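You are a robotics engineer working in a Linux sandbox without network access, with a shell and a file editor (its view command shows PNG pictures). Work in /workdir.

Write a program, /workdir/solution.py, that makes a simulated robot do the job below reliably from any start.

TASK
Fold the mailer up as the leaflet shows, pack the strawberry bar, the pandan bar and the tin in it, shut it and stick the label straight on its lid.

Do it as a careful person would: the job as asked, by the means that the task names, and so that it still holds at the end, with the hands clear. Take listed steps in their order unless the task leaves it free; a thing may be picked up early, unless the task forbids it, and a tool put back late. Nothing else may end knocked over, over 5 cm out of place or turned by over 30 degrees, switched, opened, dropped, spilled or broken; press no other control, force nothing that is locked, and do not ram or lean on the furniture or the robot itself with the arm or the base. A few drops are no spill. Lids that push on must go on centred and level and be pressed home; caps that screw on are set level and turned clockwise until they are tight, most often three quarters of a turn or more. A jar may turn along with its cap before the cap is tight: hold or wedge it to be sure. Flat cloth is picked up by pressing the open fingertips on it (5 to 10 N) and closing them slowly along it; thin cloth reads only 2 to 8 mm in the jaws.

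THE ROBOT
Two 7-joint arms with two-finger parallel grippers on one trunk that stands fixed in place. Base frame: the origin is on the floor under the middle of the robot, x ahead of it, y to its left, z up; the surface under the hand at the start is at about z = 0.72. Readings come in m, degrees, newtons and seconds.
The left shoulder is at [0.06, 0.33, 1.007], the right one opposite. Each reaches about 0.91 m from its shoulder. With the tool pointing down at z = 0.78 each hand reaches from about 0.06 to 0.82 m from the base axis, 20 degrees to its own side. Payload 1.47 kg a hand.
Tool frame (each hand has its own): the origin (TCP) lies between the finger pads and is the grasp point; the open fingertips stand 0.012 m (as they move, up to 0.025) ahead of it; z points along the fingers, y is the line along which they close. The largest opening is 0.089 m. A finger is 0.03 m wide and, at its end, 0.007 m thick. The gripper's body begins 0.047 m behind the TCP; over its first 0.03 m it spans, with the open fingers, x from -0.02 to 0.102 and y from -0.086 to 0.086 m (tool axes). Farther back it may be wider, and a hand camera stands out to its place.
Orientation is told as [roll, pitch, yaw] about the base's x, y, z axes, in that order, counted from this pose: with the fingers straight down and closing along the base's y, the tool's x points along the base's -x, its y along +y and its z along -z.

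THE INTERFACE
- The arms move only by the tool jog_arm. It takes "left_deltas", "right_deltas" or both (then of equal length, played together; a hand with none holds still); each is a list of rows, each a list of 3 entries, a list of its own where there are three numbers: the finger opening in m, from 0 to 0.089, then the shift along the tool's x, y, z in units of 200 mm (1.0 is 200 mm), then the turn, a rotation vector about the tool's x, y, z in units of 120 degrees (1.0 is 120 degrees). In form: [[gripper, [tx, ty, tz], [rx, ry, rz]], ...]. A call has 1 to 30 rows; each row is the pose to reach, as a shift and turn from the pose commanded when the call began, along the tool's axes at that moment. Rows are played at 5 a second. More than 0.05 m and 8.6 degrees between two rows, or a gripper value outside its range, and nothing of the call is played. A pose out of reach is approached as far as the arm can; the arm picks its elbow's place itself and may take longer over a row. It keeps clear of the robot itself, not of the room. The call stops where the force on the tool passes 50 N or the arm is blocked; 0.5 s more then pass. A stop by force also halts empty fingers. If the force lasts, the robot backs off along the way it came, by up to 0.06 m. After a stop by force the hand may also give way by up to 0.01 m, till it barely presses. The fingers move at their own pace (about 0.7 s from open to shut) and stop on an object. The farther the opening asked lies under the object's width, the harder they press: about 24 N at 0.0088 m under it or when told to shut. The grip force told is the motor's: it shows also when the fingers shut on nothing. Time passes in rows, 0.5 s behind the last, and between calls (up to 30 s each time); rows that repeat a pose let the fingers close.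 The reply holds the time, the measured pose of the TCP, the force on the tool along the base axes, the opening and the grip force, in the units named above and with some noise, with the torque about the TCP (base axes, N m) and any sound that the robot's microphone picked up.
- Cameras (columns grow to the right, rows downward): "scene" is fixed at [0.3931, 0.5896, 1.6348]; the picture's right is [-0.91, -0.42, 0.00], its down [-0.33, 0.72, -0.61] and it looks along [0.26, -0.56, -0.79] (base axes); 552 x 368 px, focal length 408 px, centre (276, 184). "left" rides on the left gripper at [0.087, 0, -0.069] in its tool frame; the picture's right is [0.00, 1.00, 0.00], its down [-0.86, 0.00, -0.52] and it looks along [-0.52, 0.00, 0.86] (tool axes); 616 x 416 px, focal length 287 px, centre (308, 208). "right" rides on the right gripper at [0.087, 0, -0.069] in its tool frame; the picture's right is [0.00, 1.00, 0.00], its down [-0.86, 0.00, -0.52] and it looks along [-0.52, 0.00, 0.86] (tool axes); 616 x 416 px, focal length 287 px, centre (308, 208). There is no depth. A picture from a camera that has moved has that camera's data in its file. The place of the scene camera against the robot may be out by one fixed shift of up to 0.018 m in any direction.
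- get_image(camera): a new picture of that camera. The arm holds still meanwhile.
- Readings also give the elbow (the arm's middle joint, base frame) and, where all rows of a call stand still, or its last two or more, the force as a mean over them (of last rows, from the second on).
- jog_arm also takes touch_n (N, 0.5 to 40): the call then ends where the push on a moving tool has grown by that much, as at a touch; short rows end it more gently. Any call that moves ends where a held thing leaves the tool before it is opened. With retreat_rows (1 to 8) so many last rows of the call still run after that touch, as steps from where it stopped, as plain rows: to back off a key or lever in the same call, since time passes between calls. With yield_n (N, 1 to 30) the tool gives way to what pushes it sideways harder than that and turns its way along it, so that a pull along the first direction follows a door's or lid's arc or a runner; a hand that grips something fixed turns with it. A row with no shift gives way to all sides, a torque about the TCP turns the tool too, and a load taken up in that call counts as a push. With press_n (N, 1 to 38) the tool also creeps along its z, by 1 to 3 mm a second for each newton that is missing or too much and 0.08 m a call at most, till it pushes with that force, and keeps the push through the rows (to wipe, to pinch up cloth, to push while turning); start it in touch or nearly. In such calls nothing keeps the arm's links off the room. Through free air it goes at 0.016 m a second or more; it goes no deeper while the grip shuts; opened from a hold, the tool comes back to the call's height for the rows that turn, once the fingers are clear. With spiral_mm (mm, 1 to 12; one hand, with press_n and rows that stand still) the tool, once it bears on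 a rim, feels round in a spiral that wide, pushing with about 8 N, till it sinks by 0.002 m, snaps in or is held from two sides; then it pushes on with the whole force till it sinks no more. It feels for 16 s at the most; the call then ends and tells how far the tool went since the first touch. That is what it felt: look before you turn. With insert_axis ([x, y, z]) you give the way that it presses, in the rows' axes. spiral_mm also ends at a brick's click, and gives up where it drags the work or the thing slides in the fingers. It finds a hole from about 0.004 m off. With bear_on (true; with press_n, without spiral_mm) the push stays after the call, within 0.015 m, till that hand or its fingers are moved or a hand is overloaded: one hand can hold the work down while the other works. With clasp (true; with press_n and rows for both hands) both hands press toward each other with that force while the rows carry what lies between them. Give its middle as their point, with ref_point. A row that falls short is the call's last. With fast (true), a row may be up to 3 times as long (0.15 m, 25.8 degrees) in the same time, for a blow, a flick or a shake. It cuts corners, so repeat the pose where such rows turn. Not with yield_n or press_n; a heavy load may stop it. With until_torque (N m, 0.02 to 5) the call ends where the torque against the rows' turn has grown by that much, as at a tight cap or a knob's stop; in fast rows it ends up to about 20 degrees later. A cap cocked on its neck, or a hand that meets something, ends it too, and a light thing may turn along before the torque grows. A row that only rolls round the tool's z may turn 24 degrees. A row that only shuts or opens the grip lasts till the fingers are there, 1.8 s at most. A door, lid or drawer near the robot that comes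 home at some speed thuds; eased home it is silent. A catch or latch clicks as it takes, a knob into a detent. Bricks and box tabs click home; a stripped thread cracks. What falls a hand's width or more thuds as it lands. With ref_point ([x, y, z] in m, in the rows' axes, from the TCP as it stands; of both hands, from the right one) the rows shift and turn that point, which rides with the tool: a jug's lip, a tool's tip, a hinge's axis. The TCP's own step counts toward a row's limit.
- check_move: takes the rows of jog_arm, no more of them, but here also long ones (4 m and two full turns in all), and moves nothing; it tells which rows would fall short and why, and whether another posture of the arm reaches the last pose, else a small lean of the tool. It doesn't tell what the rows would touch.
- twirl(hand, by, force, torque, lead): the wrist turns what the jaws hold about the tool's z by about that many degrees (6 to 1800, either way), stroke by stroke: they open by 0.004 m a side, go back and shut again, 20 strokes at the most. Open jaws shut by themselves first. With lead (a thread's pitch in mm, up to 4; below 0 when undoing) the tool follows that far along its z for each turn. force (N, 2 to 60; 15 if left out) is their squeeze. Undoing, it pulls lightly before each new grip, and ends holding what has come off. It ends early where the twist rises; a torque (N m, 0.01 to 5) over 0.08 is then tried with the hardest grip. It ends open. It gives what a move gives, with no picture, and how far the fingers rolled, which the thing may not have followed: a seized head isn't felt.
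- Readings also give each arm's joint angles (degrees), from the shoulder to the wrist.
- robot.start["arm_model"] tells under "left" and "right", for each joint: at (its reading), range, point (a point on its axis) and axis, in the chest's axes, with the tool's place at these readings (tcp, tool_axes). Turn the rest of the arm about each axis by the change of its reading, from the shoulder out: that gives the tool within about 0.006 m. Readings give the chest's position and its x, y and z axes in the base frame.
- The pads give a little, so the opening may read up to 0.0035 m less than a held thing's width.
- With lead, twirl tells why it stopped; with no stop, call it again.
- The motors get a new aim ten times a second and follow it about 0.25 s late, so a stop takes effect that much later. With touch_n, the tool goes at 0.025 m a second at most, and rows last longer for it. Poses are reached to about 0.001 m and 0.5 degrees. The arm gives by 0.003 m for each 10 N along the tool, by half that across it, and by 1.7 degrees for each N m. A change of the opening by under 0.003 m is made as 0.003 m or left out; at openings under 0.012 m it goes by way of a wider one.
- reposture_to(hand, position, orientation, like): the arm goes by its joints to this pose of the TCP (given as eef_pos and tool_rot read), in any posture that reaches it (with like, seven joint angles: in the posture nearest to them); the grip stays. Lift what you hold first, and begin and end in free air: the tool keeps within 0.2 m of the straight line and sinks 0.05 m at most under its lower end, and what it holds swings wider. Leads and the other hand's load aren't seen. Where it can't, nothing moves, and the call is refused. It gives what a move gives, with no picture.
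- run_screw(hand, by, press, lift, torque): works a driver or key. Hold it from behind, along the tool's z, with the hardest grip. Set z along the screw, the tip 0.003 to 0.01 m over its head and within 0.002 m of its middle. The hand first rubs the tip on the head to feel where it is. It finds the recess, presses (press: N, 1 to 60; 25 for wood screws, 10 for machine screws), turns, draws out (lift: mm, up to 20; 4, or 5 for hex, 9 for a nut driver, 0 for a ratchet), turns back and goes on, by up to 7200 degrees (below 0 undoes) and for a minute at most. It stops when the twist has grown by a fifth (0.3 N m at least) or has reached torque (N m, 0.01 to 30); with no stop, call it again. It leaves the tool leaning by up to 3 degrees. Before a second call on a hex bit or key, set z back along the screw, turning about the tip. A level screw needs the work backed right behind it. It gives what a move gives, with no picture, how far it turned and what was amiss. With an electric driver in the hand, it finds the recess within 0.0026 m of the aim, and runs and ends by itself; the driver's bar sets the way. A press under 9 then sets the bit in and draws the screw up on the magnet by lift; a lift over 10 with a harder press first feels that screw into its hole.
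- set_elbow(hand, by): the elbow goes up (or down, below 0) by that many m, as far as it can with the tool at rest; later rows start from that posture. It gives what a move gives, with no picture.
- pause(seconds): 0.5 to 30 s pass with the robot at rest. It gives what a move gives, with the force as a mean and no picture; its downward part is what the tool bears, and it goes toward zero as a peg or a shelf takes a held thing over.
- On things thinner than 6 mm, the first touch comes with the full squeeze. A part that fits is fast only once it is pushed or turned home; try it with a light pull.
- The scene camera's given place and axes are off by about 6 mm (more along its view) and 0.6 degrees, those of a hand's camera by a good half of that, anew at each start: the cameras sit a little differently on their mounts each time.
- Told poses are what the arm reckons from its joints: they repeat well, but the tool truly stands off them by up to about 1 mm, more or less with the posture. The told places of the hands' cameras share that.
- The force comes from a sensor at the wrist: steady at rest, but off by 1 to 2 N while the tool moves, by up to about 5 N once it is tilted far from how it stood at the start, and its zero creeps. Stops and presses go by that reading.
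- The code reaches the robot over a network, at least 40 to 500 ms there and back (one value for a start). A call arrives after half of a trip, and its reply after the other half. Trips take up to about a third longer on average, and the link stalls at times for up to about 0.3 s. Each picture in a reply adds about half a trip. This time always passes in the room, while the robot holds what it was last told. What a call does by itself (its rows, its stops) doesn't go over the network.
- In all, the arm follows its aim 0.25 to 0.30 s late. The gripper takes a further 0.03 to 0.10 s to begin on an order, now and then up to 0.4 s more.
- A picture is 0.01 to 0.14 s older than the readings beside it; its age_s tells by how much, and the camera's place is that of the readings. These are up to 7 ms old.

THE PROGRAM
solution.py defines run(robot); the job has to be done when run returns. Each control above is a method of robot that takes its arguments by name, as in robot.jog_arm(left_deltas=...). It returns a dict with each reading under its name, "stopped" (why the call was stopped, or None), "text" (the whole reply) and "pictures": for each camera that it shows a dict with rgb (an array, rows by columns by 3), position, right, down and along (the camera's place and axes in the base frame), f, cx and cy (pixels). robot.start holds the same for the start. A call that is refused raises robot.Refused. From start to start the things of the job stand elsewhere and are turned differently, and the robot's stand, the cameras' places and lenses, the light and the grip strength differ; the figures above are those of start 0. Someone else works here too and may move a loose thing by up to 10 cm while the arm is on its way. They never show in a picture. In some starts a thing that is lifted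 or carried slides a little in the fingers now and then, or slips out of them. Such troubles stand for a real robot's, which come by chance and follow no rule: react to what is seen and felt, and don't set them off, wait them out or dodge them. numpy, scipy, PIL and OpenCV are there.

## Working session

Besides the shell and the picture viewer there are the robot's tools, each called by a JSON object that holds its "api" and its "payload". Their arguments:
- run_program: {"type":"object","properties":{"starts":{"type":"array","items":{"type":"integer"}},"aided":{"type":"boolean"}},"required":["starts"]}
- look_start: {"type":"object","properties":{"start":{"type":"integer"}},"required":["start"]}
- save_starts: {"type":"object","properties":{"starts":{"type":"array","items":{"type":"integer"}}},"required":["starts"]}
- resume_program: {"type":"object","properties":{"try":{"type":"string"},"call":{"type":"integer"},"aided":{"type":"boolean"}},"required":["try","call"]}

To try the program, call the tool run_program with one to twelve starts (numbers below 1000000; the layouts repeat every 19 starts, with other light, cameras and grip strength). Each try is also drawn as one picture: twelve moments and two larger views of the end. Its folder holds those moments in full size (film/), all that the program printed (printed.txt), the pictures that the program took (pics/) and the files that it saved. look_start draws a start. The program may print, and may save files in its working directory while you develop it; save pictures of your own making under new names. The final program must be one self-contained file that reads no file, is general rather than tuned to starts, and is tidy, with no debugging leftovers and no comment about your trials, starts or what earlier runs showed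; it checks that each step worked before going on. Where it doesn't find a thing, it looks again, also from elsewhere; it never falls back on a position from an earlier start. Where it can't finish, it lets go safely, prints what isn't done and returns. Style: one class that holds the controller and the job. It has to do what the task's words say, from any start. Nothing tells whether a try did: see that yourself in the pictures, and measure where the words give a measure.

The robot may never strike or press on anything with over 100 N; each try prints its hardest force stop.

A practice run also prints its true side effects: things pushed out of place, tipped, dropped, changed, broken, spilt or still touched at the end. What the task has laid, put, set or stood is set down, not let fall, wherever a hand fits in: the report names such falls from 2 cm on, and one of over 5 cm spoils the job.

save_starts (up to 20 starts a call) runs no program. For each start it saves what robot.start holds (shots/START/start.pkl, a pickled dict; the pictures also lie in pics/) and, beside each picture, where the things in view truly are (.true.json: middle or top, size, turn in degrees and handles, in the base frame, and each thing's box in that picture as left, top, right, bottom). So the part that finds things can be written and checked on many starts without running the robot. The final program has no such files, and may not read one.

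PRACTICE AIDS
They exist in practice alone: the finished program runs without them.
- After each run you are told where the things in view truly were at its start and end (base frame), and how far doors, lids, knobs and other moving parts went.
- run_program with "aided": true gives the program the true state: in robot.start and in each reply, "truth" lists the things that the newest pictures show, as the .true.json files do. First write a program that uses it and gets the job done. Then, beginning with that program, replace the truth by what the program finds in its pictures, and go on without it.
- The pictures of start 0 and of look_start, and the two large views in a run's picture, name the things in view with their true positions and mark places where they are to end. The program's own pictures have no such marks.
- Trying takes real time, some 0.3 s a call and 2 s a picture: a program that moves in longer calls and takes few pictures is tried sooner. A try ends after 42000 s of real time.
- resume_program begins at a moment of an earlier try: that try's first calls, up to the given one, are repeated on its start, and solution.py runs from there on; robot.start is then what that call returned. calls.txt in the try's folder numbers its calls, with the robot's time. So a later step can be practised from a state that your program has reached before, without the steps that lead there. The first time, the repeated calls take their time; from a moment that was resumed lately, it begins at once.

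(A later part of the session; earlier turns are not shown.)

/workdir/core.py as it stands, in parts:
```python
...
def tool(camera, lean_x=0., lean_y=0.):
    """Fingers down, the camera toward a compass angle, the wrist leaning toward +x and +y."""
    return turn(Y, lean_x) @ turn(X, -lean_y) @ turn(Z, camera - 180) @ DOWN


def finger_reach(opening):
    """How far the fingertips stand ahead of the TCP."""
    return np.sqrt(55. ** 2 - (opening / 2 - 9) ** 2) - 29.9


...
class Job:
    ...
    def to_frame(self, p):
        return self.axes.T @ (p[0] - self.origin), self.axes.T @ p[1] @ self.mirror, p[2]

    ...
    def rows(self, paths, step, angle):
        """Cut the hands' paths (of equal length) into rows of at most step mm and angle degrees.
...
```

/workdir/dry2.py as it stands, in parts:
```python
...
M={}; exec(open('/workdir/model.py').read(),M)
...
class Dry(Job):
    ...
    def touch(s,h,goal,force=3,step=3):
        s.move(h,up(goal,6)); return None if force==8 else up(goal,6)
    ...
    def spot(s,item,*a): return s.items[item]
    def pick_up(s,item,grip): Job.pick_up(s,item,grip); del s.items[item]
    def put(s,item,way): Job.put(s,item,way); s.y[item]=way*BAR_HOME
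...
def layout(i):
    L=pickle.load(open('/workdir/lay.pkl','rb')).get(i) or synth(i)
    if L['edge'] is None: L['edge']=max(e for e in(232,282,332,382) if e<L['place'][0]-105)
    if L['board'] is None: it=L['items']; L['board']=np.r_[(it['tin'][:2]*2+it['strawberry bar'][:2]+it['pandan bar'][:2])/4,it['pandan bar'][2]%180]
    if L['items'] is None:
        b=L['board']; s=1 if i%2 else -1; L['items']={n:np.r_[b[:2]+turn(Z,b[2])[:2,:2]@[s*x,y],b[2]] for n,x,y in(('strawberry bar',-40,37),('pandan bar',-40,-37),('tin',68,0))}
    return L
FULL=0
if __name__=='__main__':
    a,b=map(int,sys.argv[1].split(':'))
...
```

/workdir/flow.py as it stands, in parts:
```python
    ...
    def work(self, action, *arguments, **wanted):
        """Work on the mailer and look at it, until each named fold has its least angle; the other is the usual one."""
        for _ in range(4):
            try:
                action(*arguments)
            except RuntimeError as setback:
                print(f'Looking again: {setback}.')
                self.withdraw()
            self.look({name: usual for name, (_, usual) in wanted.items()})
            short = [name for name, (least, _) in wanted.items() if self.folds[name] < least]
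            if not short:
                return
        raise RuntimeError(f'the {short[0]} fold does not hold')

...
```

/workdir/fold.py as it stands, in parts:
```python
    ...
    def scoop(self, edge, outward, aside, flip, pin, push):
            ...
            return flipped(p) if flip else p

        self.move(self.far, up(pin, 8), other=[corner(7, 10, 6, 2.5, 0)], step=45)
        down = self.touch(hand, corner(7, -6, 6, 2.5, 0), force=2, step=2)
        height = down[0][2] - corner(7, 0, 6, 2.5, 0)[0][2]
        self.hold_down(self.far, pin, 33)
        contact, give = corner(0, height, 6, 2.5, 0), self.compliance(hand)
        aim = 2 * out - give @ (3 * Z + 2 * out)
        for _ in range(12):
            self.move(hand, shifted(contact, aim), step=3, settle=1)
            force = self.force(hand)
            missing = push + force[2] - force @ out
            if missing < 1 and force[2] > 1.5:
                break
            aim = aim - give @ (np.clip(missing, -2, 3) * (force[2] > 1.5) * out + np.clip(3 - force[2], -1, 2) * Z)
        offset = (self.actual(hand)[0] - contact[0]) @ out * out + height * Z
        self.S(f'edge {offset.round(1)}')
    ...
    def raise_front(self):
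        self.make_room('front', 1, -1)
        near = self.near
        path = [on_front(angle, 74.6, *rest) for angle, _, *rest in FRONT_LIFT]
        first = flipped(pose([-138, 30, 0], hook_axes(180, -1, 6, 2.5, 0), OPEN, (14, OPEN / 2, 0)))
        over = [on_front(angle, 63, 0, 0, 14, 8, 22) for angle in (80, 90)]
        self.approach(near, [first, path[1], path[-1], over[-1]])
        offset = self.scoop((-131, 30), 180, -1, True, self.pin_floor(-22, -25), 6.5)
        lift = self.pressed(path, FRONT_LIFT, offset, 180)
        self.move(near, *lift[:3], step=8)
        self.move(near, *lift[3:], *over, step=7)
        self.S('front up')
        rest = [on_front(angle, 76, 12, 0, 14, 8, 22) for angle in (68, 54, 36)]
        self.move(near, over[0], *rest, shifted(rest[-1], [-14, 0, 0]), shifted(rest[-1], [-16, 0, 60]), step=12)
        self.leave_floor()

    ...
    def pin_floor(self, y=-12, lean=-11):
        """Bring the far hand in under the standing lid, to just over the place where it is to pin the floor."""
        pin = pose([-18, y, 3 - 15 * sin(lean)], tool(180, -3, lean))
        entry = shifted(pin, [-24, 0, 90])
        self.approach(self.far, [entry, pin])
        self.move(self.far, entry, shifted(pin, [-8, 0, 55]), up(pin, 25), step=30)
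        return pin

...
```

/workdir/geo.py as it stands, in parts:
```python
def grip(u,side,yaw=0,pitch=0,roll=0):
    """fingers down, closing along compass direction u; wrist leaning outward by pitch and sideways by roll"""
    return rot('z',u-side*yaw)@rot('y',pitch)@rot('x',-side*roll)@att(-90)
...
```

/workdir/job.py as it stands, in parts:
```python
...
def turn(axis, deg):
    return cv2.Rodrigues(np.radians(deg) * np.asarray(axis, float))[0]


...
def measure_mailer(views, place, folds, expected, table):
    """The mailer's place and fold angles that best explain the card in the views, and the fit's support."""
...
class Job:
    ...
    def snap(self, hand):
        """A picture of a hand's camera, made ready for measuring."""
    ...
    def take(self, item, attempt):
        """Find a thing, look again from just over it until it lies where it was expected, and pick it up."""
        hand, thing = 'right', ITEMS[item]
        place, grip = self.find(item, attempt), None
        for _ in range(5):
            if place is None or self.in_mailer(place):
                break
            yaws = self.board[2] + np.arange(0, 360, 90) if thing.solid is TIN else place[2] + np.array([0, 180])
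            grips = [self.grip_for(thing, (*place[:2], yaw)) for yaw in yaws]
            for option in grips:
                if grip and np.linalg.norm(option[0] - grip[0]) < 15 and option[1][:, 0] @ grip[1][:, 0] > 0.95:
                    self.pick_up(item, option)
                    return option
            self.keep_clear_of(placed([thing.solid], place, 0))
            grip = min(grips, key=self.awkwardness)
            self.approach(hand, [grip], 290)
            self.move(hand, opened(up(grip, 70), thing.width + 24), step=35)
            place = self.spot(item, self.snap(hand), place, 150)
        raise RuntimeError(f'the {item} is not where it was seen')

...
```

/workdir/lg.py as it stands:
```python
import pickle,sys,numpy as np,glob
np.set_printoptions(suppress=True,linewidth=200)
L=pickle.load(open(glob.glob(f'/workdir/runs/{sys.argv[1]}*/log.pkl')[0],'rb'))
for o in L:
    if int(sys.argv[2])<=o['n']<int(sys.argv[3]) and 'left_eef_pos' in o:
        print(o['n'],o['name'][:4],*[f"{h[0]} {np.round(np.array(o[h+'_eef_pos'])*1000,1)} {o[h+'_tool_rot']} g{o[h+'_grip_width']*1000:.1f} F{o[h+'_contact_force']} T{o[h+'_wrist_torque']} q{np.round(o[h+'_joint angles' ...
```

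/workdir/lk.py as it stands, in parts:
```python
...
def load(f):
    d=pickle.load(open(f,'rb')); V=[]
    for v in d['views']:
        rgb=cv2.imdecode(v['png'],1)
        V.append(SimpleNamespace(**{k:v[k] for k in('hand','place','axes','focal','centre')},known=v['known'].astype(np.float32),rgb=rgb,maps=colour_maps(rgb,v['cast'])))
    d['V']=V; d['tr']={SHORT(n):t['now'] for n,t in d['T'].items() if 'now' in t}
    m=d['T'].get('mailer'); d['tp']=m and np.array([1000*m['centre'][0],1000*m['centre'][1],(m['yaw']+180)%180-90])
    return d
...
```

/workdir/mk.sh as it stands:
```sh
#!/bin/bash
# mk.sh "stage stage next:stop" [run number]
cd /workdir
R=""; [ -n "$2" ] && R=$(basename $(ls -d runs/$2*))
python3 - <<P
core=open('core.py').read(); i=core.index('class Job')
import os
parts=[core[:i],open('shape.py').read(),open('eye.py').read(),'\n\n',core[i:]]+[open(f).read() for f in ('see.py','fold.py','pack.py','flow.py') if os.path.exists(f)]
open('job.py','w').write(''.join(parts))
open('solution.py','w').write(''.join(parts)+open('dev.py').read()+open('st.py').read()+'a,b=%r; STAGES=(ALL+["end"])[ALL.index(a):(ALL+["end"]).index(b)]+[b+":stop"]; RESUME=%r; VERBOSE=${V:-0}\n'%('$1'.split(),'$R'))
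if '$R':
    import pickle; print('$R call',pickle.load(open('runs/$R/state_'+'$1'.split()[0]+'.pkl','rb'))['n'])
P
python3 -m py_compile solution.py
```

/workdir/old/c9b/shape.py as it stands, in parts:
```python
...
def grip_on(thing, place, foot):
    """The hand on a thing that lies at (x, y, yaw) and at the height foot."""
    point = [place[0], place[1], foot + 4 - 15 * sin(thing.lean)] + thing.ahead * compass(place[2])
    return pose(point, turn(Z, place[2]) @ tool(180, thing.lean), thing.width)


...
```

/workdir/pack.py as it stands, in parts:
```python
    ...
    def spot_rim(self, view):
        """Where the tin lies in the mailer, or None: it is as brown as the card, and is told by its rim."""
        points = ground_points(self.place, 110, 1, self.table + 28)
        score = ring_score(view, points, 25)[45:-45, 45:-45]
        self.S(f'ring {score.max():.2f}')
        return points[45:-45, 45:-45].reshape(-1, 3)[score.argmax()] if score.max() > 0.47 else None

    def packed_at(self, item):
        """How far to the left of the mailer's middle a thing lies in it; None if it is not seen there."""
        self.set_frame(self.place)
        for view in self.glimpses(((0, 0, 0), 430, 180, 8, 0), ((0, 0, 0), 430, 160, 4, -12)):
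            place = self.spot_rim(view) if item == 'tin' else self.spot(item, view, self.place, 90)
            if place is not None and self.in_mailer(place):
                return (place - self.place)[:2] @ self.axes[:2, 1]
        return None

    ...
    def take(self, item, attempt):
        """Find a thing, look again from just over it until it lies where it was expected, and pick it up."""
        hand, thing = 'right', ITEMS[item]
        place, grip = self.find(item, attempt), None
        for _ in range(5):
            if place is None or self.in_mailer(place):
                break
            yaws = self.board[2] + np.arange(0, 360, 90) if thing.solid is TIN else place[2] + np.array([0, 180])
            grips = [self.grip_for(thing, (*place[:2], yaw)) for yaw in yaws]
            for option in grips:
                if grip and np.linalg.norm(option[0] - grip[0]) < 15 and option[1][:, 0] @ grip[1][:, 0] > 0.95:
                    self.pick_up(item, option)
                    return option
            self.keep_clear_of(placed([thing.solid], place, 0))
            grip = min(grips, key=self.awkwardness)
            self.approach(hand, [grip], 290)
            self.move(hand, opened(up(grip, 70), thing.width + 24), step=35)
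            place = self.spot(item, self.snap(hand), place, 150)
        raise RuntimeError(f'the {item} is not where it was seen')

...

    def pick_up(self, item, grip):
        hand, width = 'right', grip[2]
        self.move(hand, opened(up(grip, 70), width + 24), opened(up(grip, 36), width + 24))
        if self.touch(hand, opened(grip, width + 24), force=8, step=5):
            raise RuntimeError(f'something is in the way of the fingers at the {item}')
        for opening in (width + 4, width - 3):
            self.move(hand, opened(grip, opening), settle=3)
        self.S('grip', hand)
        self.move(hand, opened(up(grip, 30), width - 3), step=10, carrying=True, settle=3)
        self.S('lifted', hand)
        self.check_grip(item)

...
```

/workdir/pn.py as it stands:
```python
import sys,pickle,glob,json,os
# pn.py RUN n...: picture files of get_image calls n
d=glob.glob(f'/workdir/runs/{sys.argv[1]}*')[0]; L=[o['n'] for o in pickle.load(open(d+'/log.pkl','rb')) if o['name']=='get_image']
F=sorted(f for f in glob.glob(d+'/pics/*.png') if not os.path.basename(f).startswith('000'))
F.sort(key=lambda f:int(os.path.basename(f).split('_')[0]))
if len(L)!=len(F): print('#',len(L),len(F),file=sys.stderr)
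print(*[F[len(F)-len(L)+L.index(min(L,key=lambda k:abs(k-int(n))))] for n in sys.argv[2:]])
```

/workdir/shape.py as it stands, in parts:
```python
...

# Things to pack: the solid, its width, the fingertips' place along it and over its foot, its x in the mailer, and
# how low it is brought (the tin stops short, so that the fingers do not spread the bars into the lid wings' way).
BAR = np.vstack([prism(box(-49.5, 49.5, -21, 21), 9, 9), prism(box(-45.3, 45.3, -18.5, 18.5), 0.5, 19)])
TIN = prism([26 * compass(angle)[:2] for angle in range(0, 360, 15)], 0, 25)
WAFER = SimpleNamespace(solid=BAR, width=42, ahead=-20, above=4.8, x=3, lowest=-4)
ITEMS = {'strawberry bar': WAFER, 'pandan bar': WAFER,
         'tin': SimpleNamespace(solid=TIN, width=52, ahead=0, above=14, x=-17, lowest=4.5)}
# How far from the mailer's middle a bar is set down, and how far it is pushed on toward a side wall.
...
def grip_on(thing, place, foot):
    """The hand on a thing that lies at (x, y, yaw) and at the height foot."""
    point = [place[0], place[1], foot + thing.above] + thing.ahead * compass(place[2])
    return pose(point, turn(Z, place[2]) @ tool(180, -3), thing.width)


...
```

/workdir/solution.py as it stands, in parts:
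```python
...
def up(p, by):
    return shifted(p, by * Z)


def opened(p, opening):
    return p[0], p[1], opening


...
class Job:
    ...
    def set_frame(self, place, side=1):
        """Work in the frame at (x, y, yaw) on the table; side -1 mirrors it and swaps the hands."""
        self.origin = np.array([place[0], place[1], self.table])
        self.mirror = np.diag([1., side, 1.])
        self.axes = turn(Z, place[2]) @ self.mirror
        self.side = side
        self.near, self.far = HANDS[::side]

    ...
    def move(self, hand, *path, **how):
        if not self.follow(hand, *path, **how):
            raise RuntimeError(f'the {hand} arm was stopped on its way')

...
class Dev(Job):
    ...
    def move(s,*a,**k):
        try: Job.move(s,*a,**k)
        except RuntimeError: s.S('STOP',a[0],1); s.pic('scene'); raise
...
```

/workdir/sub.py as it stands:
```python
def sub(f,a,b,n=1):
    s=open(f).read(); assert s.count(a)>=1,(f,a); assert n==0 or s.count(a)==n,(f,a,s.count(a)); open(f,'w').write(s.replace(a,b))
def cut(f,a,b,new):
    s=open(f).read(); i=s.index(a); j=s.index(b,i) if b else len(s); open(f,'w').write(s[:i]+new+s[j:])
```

```bash
cd /workdir && cat > t35.py <<'E'
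exec(open('job.py').read())
import pickle,sys,re
np.set_printoptions(suppress=True,precision=1,linewidth=200)
def seq(run,n,h):
    L={o['n']:o for o in pickle.load(open(f'runs/{run}/log.pkl','rb'))}; out=[]
    for k in range(n-13,n+3):
        o=L[k]
        m=[t for t in o.get('truth',[]) if t['name']=='mailer']
        if m: R=turn(Z,-((m[0]['yaw']+180)%180-90))
        else: R=np.eye(3)
        p=R@(1000*np.array(o[h+'_eef_pos'])); 
        if k==n-13 or not out: p0=R@(1000*np.array(L[n][h+'_eef_pos']))
        F=R@o[h+'_contact_force']; out.append(f"{F[0]:.1f},{F[2]:.1f}")
    print(run,n,' '.join(out))
seq('073_start81',194,'left');seq('073_start81',235,'left');seq('073_start89',182,'left');seq('073_start89',223,'left');seq('071_start60',144,'right');seq('071_start60',184,'right');seq('073_start87',161,'left');seq('073_start83',179,'right');seq('071_start57',160,'right')
E
python3 t35.py; python3 lg.py 073_start89 168 184 left | cut -c1-120
```

```text
073_start81 194 0.9,-0.4 0.9,-0.4 -0.3,1.9 0.6,-0.3 1.1,1.1 0.7,2.8 -0.3,2.6 -1.6,2.4 -4.0,1.0 -3.4,2.3 -5.0,0.9 -5.4,3.0 -7.1,1.9 -7.0,1.8 -2.1,-0.8 1.8,1.2
073_start81 235 0.5,-0.6 0.5,-0.6 0.5,-0.5 0.9,0.6 0.5,3.6 -0.9,2.8 -2.1,1.4 -1.9,3.0 -3.7,1.6 -6.4,2.2 -6.4,0.5 -6.4,1.6 -6.4,1.6 -8.2,2.3 -2.6,-1.5 -3.5,-1.7
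073_start89 182 -0.3,0.6 -0.3,0.5 -1.1,2.1 -0.5,0.7 0.0,2.2 -0.9,0.8 -2.0,2.0 -3.6,2.6 -5.0,1.6 -6.4,2.0 -7.2,0.1 -6.6,2.2 -8.0,2.9 -8.0,2.9 -0.2,0.3 -5.2,0.1
073_start89 223 -0.5,0.9 -0.4,0.8 -0.6,0.8 -1.2,2.2 -1.0,0.7 0.0,1.9 -1.9,1.7 -3.8,1.1 -3.1,3.1 -5.6,1.8 -7.2,2.4 -8.3,0.8 -7.0,2.1 -8.3,2.3 -3.8,-0.8 -4.9,-0.1
071_start60 144 0.1,1.0 0.2,1.1 -1.4,2.7 -0.2,0.6 0.5,2.1 -0.4,2.8 -3.4,1.9 -5.0,2.8 -6.8,1.4 -6.7,1.4 -6.1,2.9 -7.7,1.4 -8.2,3.4 -6.7,1.5 -3.2,-0.1 -6.7,0.8
071_start60 184 -0.1,0.4 -0.2,0.4 -0.1,0.3 -0.2,0.4 -0.7,2.7 -0.2,1.1 0.1,2.7 -1.8,1.3 -2.2,2.4 -2.8,1.2 -3.3,3.4 -5.1,1.7 -7.2,2.2 -8.2,2.2 -4.2,-0.1 -6.3,0.2
073_start87 161 0.2,0.6 0.3,0.6 -0.7,2.3 0.4,0.3 0.6,2.1 -0.2,0.7 0.9,2.0 -0.1,0.4 0.6,2.3 -1.5,1.9 -4.1,1.2 -3.3,1.1 -3.7,3.0 -4.7,1.6 -3.2,-0.4 -4.9,-0.4
073_start83 179 -0.0,1.3 -0.3,0.9 -0.1,0.9 -0.2,1.0 -0.1,0.9 -0.1,0.8 -0.2,0.9 -0.1,0.8 -0.1,0.8 -1.5,3.4 -3.2,1.7 -4.8,2.1 -7.2,2.0 -8.7,2.4 -5.0,0.3 -6.9,2.5
071_start57 160 0.0,0.7 0.1,0.6 0.0,0.2 0.1,0.3 0.1,0.2 -0.0,1.6 -0.4,2.2 -2.3,2.9 -4.6,2.1 -6.2,1.0 -5.7,1.6 -8.0,4.0 -9.0,1.5 -8.4,2.2 -3.9,-0.6 -5.3,-0.8
168 jog_ l [320.6  38.3 734.6] [2.5, 0.0, -94.3] g88.8 F[-0.3, -0.4, 0.5] T[0.04, -0.06, 0.0] q[ 37  15  10 146 -14  18 
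169 jog_ l [320.6  38.3 734.6] [2.5, 0.0, -94.3] g88.8 F[-0.4, -0.3, 0.6] T[0.04, -0.06, 0.0] q[ 37  15  10 146 -14  18 
170 jog_ l [320.5  38.3 734.6] [2.5, 0.0, -94.3] g88.8 F[-0.4, -0.3, 0.5] T[0.05, -0.07, 0.0] q[ 37  15  10 146 -14  18 
171 jog_ l [325.3  37.5 734.4] [2.4, 0.0, -94.3] g88.8 F[-1.2, -0.3, 2.1] T[0.07, 0.04, 0.0] q[ 36  15  10 146 -14  18 1
172 jog_ l [326.9  37.9 734.6] [2.5, 0.0, -94.3] g88.8 F[-0.5, -0.1, 0.7] T[0.05, -0.05, -0.01] q[ 36  15  10 146 -14  1
173 jog_ l [326.9  37.7 734.4] [2.4, 0.0, -94.3] g88.8 F[0.0, 0.0, 2.2] T[0.04, 0.01, -0.01] q[ 36  15  10 145 -14  18 1
174 jog_ l [327.   37.9 734.5] [2.4, 0.0, -94.3] g88.8 F[-1.1, -0.8, 0.8] T[0.05, -0.03, 0.01] q[ 36  15  10 145 -14  18
175 jog_ l [327.2  38.  734.4] [2.4, 0.0, -94.2] g88.8 F[-2.4, -2.1, 2.0] T[0.06, 0.05, 0.06] q[ 36  15  10 145 -14  18 
176 jog_ l [327.3  38.2 734.3] [2.3, 0.0, -94.3] g88.8 F[-4.1, -2.5, 2.6] T[0.05, 0.07, 0.08] q[ 36  15  10 145 -13  18 
177 jog_ l [327.4  38.1 734.2] [2.2, 0.0, -94.4] g88.8 F[-5.4, -1.9, 1.6] T[0.04, 0.04, 0.02] q[ 36  16  10 145 -13  18 
178 jog_ l [328.1  38.  734. ] [2.1, 0.1, -94.5] g88.8 F[-6.9, -2.0, 2.0] T[0.02, 0.09, 0.0] q[ 36  16  10 145 -13  18 1
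179 jog_ l [328.   38.6 733.9] [2.1, 0.1, -94.5] g88.8 F[-7.9, -3.3, 0.1] T[0.03, 0.01, 0.05] q[ 36  16  10 145 -13  18 
180 jog_ l [328.1  38.7 733.8] [2.1, 0.1, -94.5] g88.8 F[-7.1, -2.0, 2.2] T[0.04, 0.08, 0.0] q[ 36  16  10 145 -13  18 1
181 jog_ l [328.2  38.6 733.7] [1.9, 0.1, -94.6] g88.8 F[-8.5, -2.1, 2.9] T[0.03, 0.13, -0.01] q[ 35  16  10 145 -13  19
182 jog_ l [328.2  38.6 733.7] [1.9, 0.1, -94.6] g88.8 F[-8.5, -2.0, 2.9] T[0.02, 0.14, -0.02] q[ 35  16  11 145 -13  19
183 jog_ l [330.7  39.1 741. ] [3.2, -13.9, -95.0] g88.8 F[-0.2, 0.3, 0.3] T[-0.06, -0.03, 0.01] q[  9  16  34 153   8  
```

```bash
cd /workdir && sed -n '/== pack/,/== shut/p' runs/073_start83/trace.txt | grep -E "spot|grip|lifted|down|ring|!" | cut -c1-100; python3 - <<'E'
from sub import *
sub('fold.py',"for _ in range(12):","for _ in range(20):")
sub('fold.py',"self.pin_floor(-22, -25), 6.5)","self.pin_floor(-22, -25), 7.5)")
sub('flow.py',"for _ in range(4):","for _ in range(5):")
sub('shape.py',"above=4.8, x=3, lowest=-4)","above=4.8, lean=-3, x=3, lowest=-4)")
sub('shape.py',"above=14, x=-17, lowest=4.5)","above=14, lean=-7, x=-9, lowest=6)")
sub('shape.py',"tool(180, -3), thing.width)","tool(180, thing.lean), thing.width)")
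sub('shape.py',"""# Things to pack: the solid, its width, the fingertips' place along it and over its foot, its x in the mailer, and
# how low it is brought (the tin stops short, so that the fingers do not spread the bars into the lid wings' way).""","""# Things to pack: the solid, its width, the fingertips' place along it and over its foot, the hand's lean, its x in the
# mailer, and how low it is brought (the tin stops short, lest the fingers spread the bars into the lid wings' way).""")
E
./mk.sh "survey end"; cat > t31.py <<'E'
import sys; sys.argv=['']
exec(open('dry2.py').read().replace("__name__=='__main__'","0"))
c=Dry(layout(8)); c.place=np.array([400.,0,0]); rec=[]
def follow(hand,*path,other=None,**k):
    for p in c.rows({hand:path},8,8)[hand]: rec.append(c.to_frame(p)); c.aim[hand]=p
    return True
c.follow=follow; c.touch=lambda h,g,**k:follow(h,g) and None; c.put('tin',0)
A=dict(back=91,front=90,**{s+k:90 for s in'LR' for k in('be','fe','o','t','i')}); worst={}
for p in rec:
    for d,k in M['clear'](p,A,lim=25): worst[k]=min(worst.get(k,99),d)
print(worst, min((p[0]+p[1]@[s*15.5,0,finger_reach(p[2])])[2] for p in rec for s in(1,-1)))
E
python3 t31.py
```

```text
435 spot str [ 592. -273.   83.] 0.91 1.00 err [ 0.6 -0.1]: F -0.1 -1.1 0.6 g 0/20 |  | 390 10 1 -10
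439 spot str [ 592. -272.   83.] 0.91 0.77 err [1.3 0.9]: F -0.2 -1.3 0.7 g 66/0 | back=89 | 390 10 
443 grip: F 0.0 -1.4 0.8 g 42/18 |  | 390 10 1 -106.0 t0
444 lifted: F -0.4 -1.0 0.4 g 42/18 |  | 390 10 1 -106.0 t0
  !446 heard: thud / stopped (right hand): the held thing left the tool; the commanded pose is now t
456 spot str [479. 100. 162.] 0.03 0.00 err [-154.9  338.9]: F 0.3 -1.1 0.5 g 0/23 | Li=88 Ltop=91
459 spot str [479. -80.  42.] 0.03 0.00 err [-154.9  158.9]: F 0.2 -0.9 0.7 g 0/23 | 
462 spot str [ 635. -239.  101.] 0.87 0.97 err [ 0.8 -0. ]: F 0.1 -1.0 0.8 g 0/22 |  | 390 10 1 -106
466 spot str [ 635. -237.  101.] 0.94 0.93 err [0.6 2.4]: F -0.2 -0.8 0.5 g 66/0 |  | 390 10 1 -106.
470 grip: F -0.6 -1.0 2.6 g 42/18 |  | 390 10 1 -106.0 t0
471 lifted: F -0.3 -1.1 0.4 g 42/18 |  | 390 10 1 -106.0 t0
478 down 2.3: F 0.0 -0.8 0.4 g 42/18 | 
487 spot str [418.  55. 162.] 0.86 1.00 err [21.2 38.9]: F 0.0 -1.2 0.8 g 0/22 | 
490 spot pan [ 517. -266.   85.] 0.87 0.94 err [-0.   0.1]: F 0.1 -1.3 1.0 g 0/22 |  | 390 10 1 -106
494 spot pan [ 519. -263.   85.] 0.90 0.67 err [1.9 2.6]: F -0.2 -1.0 0.7 g 66/0 |  | 390 10 1 -106.
498 grip: F 0.0 -0.9 0.9 g 42/18 |  | 390 10 1 -106.0 t0
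499 lifted: F 0.0 -1.0 0.3 g 42/19 |  | 390 10 1 -106.0 t0
506 down 2.2: F 0.1 -0.7 1.3 g 42/18 |  | 6 -0 1 -108.0 t0
515 spot pan [381. -42. 164.] 0.79 0.81 err [ 0.1 -1.3]: F 0.2 -1.5 0.7 g 0/23 |  | 6 -0 1 -108.0 t0
518 spot tin [ 566. -162.   -1.] 0.86 1.00 err [0.3 0.1]: F 0.0 -1.4 0.7 g 0/23 |  | 395 8 1 -108.0 
522 spot tin [ 567. -162.   -3.] 0.76 0.95 err [ 1.3 -0. ]: F -0.2 -1.1 1.2 g 76/0 |  | 395 8 1 -108
526 grip: F 0.1 -1.1 1.2 g 52/18 |  | 395 8 1 -108.0 t0
527 lifted: F -0.3 -0.9 0.6 g 52/18 |  | 395 8 1 -108.0 t0
532 down 4.5: F 0.5 -0.2 5.2 g 52/18 |  | 6 -0 1 -108.0 t0
539 ring 0.86: F -0.9 -0.4 0.4 g 0/23 |  | 6 -0 1 -108.0 t0
{'tip+/Ro': 24, 'tip+/Rt': 24, 'tip+/Ri': 24, 'box/tuck': 14, 'tip-/Ro': 24, 'tip-/Rt': 24, 'tip-/Ri': 24, 'box/lid': 14, 'lnk+/front': 20, 'knu+/Li': 11, 'knu+/Lt': 11, 'knu-/Ri': 11, 'knu-/Rt': 11, 'knu+/Lfe': 15, 'knu-/Rfe': 15, 'knu+/Lo': 18, 'knu-/Ro': 18, 'palm/front': 15, 'knu+/Lbe': 24, 'knu-/Rbe': 24, 'fin+/front': 23, 'tip+/front': 24} 20.650540138323805
```

```bash
cd /workdir; sed -n '/== pack/,/== shut/p' runs/073_start83/trace.txt | grep -E "^(47[5-9]|50[0-9])" | cut -c1-140; cat > t30.py <<'E'
exec(open('job.py').read())
np.set_printoptions(suppress=True,precision=1)
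import pickle,sys
L=pickle.load(open(f'runs/{sys.argv[1]}/log.pkl','rb')); T={}
for o in L:
    for t in o.get('truth') or []: T[t['name']]=t
    if int(sys.argv[2])<=o['n']<int(sys.argv[3]) and o.get('truth'):
        m=T['mailer']; yaw=(m['yaw']+180)%180-90; c=1000*np.array(m['centre']); c[2]=720
        R=turn(Z,-yaw)
        print(o['n'],o['name'][:4],c[:2],yaw,[(t['name'][:3],(R@(1000*np.array(t['centre'])-c)).round(1).tolist(),t['tilt'],round(t['yaw']-yaw)) for t in o['truth'] if t['name'] in sys.argv[4:]], 'right_eef_pos' in o and (R@(1000*np.array(o['right_eef_pos'])-c)).round(1), o.get('right_grip_width'), o.get('right_contact_force'))
E
python3 t30.py 073_start83 499 510 "pandan bar"
```

```text
476 slip [1.  0.9 3.4] 1.00 true centre [ 3.  -0.6 -1.6] t178: F -0.2 -0.9 0.4 g 42/19 | 
477 low: F 0.1 -0.9 0.6 g 42/18 | 
478 down 2.3: F 0.0 -0.8 0.4 g 42/18 | 
504 slip [1.  1.3 1.4] 0.89 true centre [208.5  -9.2 -85.2] t0: F 0.2 -1.1 0.5 g 42/18 | 
505 low: F -0.2 -1.1 0.9 g 42/18 | 
506 down 2.2: F 0.1 -0.7 1.3 g 42/18 |  | 6 -0 1 -108.0 t0
508 pushed: F -0.3 -0.6 0.7 g 48/0 |  | 6 -0 1 -108.0 t0
506 jog_ [395.   8.] -18.0 [('pan', [-0.7, -7.6, 13.0], 1, 182)] [-25.1  -8.4  32.4] 0.042 [-0.1, -0.7, 1.3]
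508 jog_ [395.   8.] -18.0 [('pan', [1.8, -50.9, 12.0], 0, 182)] [-10.4 -39.5  44.9] 0.0481 [-0.5, -0.5, 0.7]
509 jog_ [395.   8.] -18.0 [('pan', [1.8, -50.9, 12.0], 0, 182)] [-10.8 -38.   47.5] 0.0481 [-0.5, -0.8, 0.8]
```

```bash
cd /workdir && python3 - <<'E'
exec(open('job.py').read())
import pickle
np.set_printoptions(suppress=True,precision=0,linewidth=200)
L=pickle.load(open('runs/073_start83/log.pkl','rb')); R=turn(Z,16)
for o in L:
    if 488<=o['n']<=506 and 'right_eef_pos' in o:
        T={t['name']:t for t in o.get('truth') or []}
        print(o['n'],o['name'][:4],o['time_s'],R@(1000*np.array(o['right_eef_pos'])-[390,10,720]),np.round(o['right_tool_rot']),np.round(o['right_joint angles']),o['right_contact_force'],[(k[7:] or 'M',t.get('now',t['centre'][:2]+[t['yaw']])) for k,t in T.items() if k in('mailer','mailer lid','mailer back wall')])
E
```

```text
488 repo 1104.9 [ 193. -229.  336.] [  8.   2. -15.] [ 113.  -64.  -64.  104.  -52.  101. -116.] [0.0, -1.2, 1.1] []
489 paus 1106.3 [ 193. -229.  336.] [  8.   2. -15.] [ 113.  -64.  -64.  104.  -52.  101. -116.] [0.1, -1.3, 1.0] []
491 repo 1110.3 [ 194. -211.  290.] [ -0.  -3. -95.] [ 16.  -1.  -4. 111.  -3.  71. -72.] [0.1, -1.0, 0.2] []
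492 jog_ 1113.3 [ 194. -209.  105.] [ -0.  -3. -95.] [ 15.  12.  -4. 127.  -3.  42. -71.] [-0.2, -1.0, 0.7] []
493 paus 1114.8 [ 194. -209.  105.] [ -0.  -3. -95.] [ 15.  12.  -4. 127.  -3.  42. -71.] [-0.2, -1.0, 0.7] []
495 jog_ 1117.2 [ 195. -206.   71.] [  0.  -3. -95.] [ 13.  17.  -1. 128.  -5.  36. -70.] [-0.3, -1.1, 0.9] []
496 jog_ 1119.7 [ 195. -206.   35.] [  0.  -3. -95.] [ 12.  22.  -1. 128.  -5.  31. -69.] [-0.1, -0.8, 0.7] []
497 jog_ 1121.7 [ 195. -206.   35.] [  0.  -3. -95.] [ 12.  22.  -1. 128.  -5.  31. -69.] [-0.2, -0.9, 0.8] []
498 jog_ 1123.9 [ 195. -206.   35.] [  0.  -3. -95.] [ 12.  22.  -1. 128.  -5.  31. -69.] [0.0, -0.9, 0.9] []
499 jog_ 1126.1 [ 195. -206.   65.] [  0.  -3. -95.] [ 12.  18.  -1. 128.  -5.  36. -70.] [0.0, -1.0, 0.3] []
500 jog_ 1128.6 [ 195. -207.  330.] [ -0.  -3. -95.] [ 12.  -1.   1. 105.  -3.  78. -72.] [0.4, -0.6, 0.2] []
501 repo 1130.9 [ -32. -220.  330.] [  0.  -3. -16.] [  34.  -42.   -1.  139.   -3.   81. -131.] [-0.7, -0.8, 0.5] []
502 jog_ 1133.5 [ -32. -220.  120.] [  0.  -3. -16.] [  34.  -29.   -3.  167.   -6.   39. -128.] [-0.1, -1.0, 0.6] []
503 paus 1135.0 [ -32. -220.  120.] [  0.  -3. -16.] [  34.  -29.   -3.  167.   -6.   39. -128.] [-0.1, -1.1, 0.5] []
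505 jog_ 1139.4 [-21.  -8.  54.] [ -0.  -5. -16.] [  41.   16.    8.  133.  -13.   30. -105.] [-0.5, -1.0, 0.9] []Traceback (most recent call last):
  File "<stdin>", line 8, in <module>
KeyError: 'yaw'
```

```bash
cd /workdir && python3 - <<'E'
exec(open('job.py').read())
import pickle
np.set_printoptions(suppress=True,precision=0,linewidth=200)
L=pickle.load(open('runs/073_start83/log.pkl','rb')); R=turn(Z,16); last=None
for o in L:
    if 474<=o['n']<=508:
        T={t['name']:t for t in o.get('truth') or []}
        s=[(k[7:16] or 'M',np.round(1000*np.array(t['centre'])).astype(int).tolist(),t.get('now')) for k,t in T.items() if k in('mailer','mailer tuck flap','mailer right wall top','pandan bar')]
        if s!=last: print(o['n'],o['name'][:4],s)
        last=s
E
```

```text
474 jog_ [('M', [390, 10, 721], None), ('bar', [517, -266, 735], None), ('right wal', [365, -76, 796], 93.7), ('tuck flap', [446, -6, 940], 0.0)]
477 jog_ [('M', [390, 10, 721], None), ('bar', [517, -266, 735], None), ('right wal', [365, -76, 796], 93.7)]
478 jog_ [('M', [390, 10, 721], None), ('bar', [517, -266, 735], None)]
480 jog_ []
506 jog_ [('M', [395, 8, 721], None), ('bar', [392, 1, 733], None), ('right wal', [367, -78, 796], 93.7)]
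507 jog_ []
508 jog_ [('M', [395, 8, 721], None), ('bar', [381, -41, 732], None), ('right wal', [367, -78, 796], 93.7)]
```

```bash
cd /workdir && cat >> lk.py <<'E'
import json,subprocess
def view_at(run,n,stage='shut'):
    st=pickle.load(open(f'/workdir/runs/{run}/state_{stage}.pkl','rb')); f=subprocess.check_output(['python3','pn.py',run,str(n)],text=True).split()[0]
    j=json.load(open(f[:-4]+'.json')); h=f[:-4].split('_')[-1]; rgb=cv2.imread(f)[...,::-1].copy()
    L=[o for o in pickle.load(open(f'/workdir/runs/{run}/log.pkl','rb')) if o['n']<=n and h+'_eef_pos' in o][-1]
    c=Job.__new__(Job); c.__dict__.update(st); c.reply=L; c.call=lambda *a,**k:0; c.picture=lambda h:{**j,'rgb':rgb}
    v=c.snap(h); v.rgb=rgb; return c,v
E
cat > t36.py <<'E'
exec(open('lk.py').read())
for run in ('072_start64','073_start81','073_start83','073_start87','073_start89'):
    tr=open(f'runs/{run}/trace.txt').read(); n=int(re.findall(r'(\d+) ring',tr)[-1]); c,v=view_at(run,n); m=c.T['mailer']; tp=np.array([1000*m['centre'][0],1000*m['centre'][1],(m['yaw']+180)%180-90])
    out=[]
    for off in ((0,0,0),(6,-3,2),(-30,40,-6)):
        p,f,s=measure_mailer([v],c.place+off,c.folds,{},720.); out.append(f'{p-tp} {s:.2f}')
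    print(run,'look',c.place-tp,*out)
E
python3 t36.py
```

```text
072_start64 look [ 0.2 -0.3 -0.2] [-0.7 -0.8 -0. ] 1.00 [-0.7 -0.8 -0. ] 1.00 [-0.8 -0.8 -0. ] 1.00
073_start81 look [0.2 0.2 0.2] [ 0.4 -0.1  0.3] 1.00 [ 0.5 -0.   0.3] 1.00 [ 0.4 -0.1  0.3] 1.00
073_start83 look [-0.1 -0.4 -0.4] [ 0.1 -0.  -0.1] 1.00 [ 0.2  0.2 -0.1] 1.00 [ 0.2  0.2 -0.1] 1.00
073_start87 look [-0.1 -0.1  0.4] [ 0.2 -0.4  0.3] 1.00 [ 0.4 -0.5  0.3] 1.00 [ 0.3 -0.4  0.3] 1.00
073_start89 look [ 0.1 -1.2  0. ] [ 0.  -1.6  0.1] 1.00 [-0.5 -1.4  0.1] 1.00 [-0.5 -1.4  0.1] 1.00
```

```bash
cd /workdir && python3 - <<'E'
from sub import *
sub('shape.py',"x=-9, lowest=6)","x=-9, lowest=7)")
sub('pack.py',"""            place = self.spot_rim(view) if item""","""            place, _, support = measure_mailer([view], self.place, self.folds, {}, self.table)
            if support > 0.7:
                self.place = place
                self.set_frame(place)
            place = self.spot_rim(view) if item""")
sub('pack.py',"self.pick_up(item, option)","self.pick_up(item, option, 10 if attempt % 2 else 24)")
sub('pack.py',"""    def pick_up(self, item, grip):
        hand, width = 'right', grip[2]
        self.move(hand, opened(up(grip, 70), width + 24), opened(up(grip, 36), width + 24))
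        if self.touch(hand, opened(grip, width + 24), force=8, step=5):""","""    def pick_up(self, item, grip, spare):
        hand, width = 'right', grip[2]
        self.move(hand, opened(up(grip, 70), width + spare), opened(up(grip, 36), width + spare))
        if self.touch(hand, opened(grip, width + spare), force=8, step=5):""")
sub('dry2.py',"def pick_up(s,item,grip): Job.pick_up(s,item,grip)","def pick_up(s,item,grip,k): Job.pick_up(s,item,grip,k)")
E
./mk.sh "survey end"; OMP_NUM_THREADS=1 python3 dry2.py 1:8 "[4]"; tail -c 300 solution.py
```

```text
4 e232 
     [426, 22, 0] crease_front l feeder 8
p(c,tag,f0):
    t=c.T.get('label')
    if t: c.S(f"lab {tag} g {c.opening('left'):.1f} {rel(c,'label')}",None,tag=='dabbed')
ALL='survey back front side side2 pack shut label'.split()
a,b=['survey', 'end']; STAGES=(ALL+["end"])[ALL.index(a):(ALL+["end"]).index(b)]+[b+":stop"]; RESUME=''; VERBOSE=0
```

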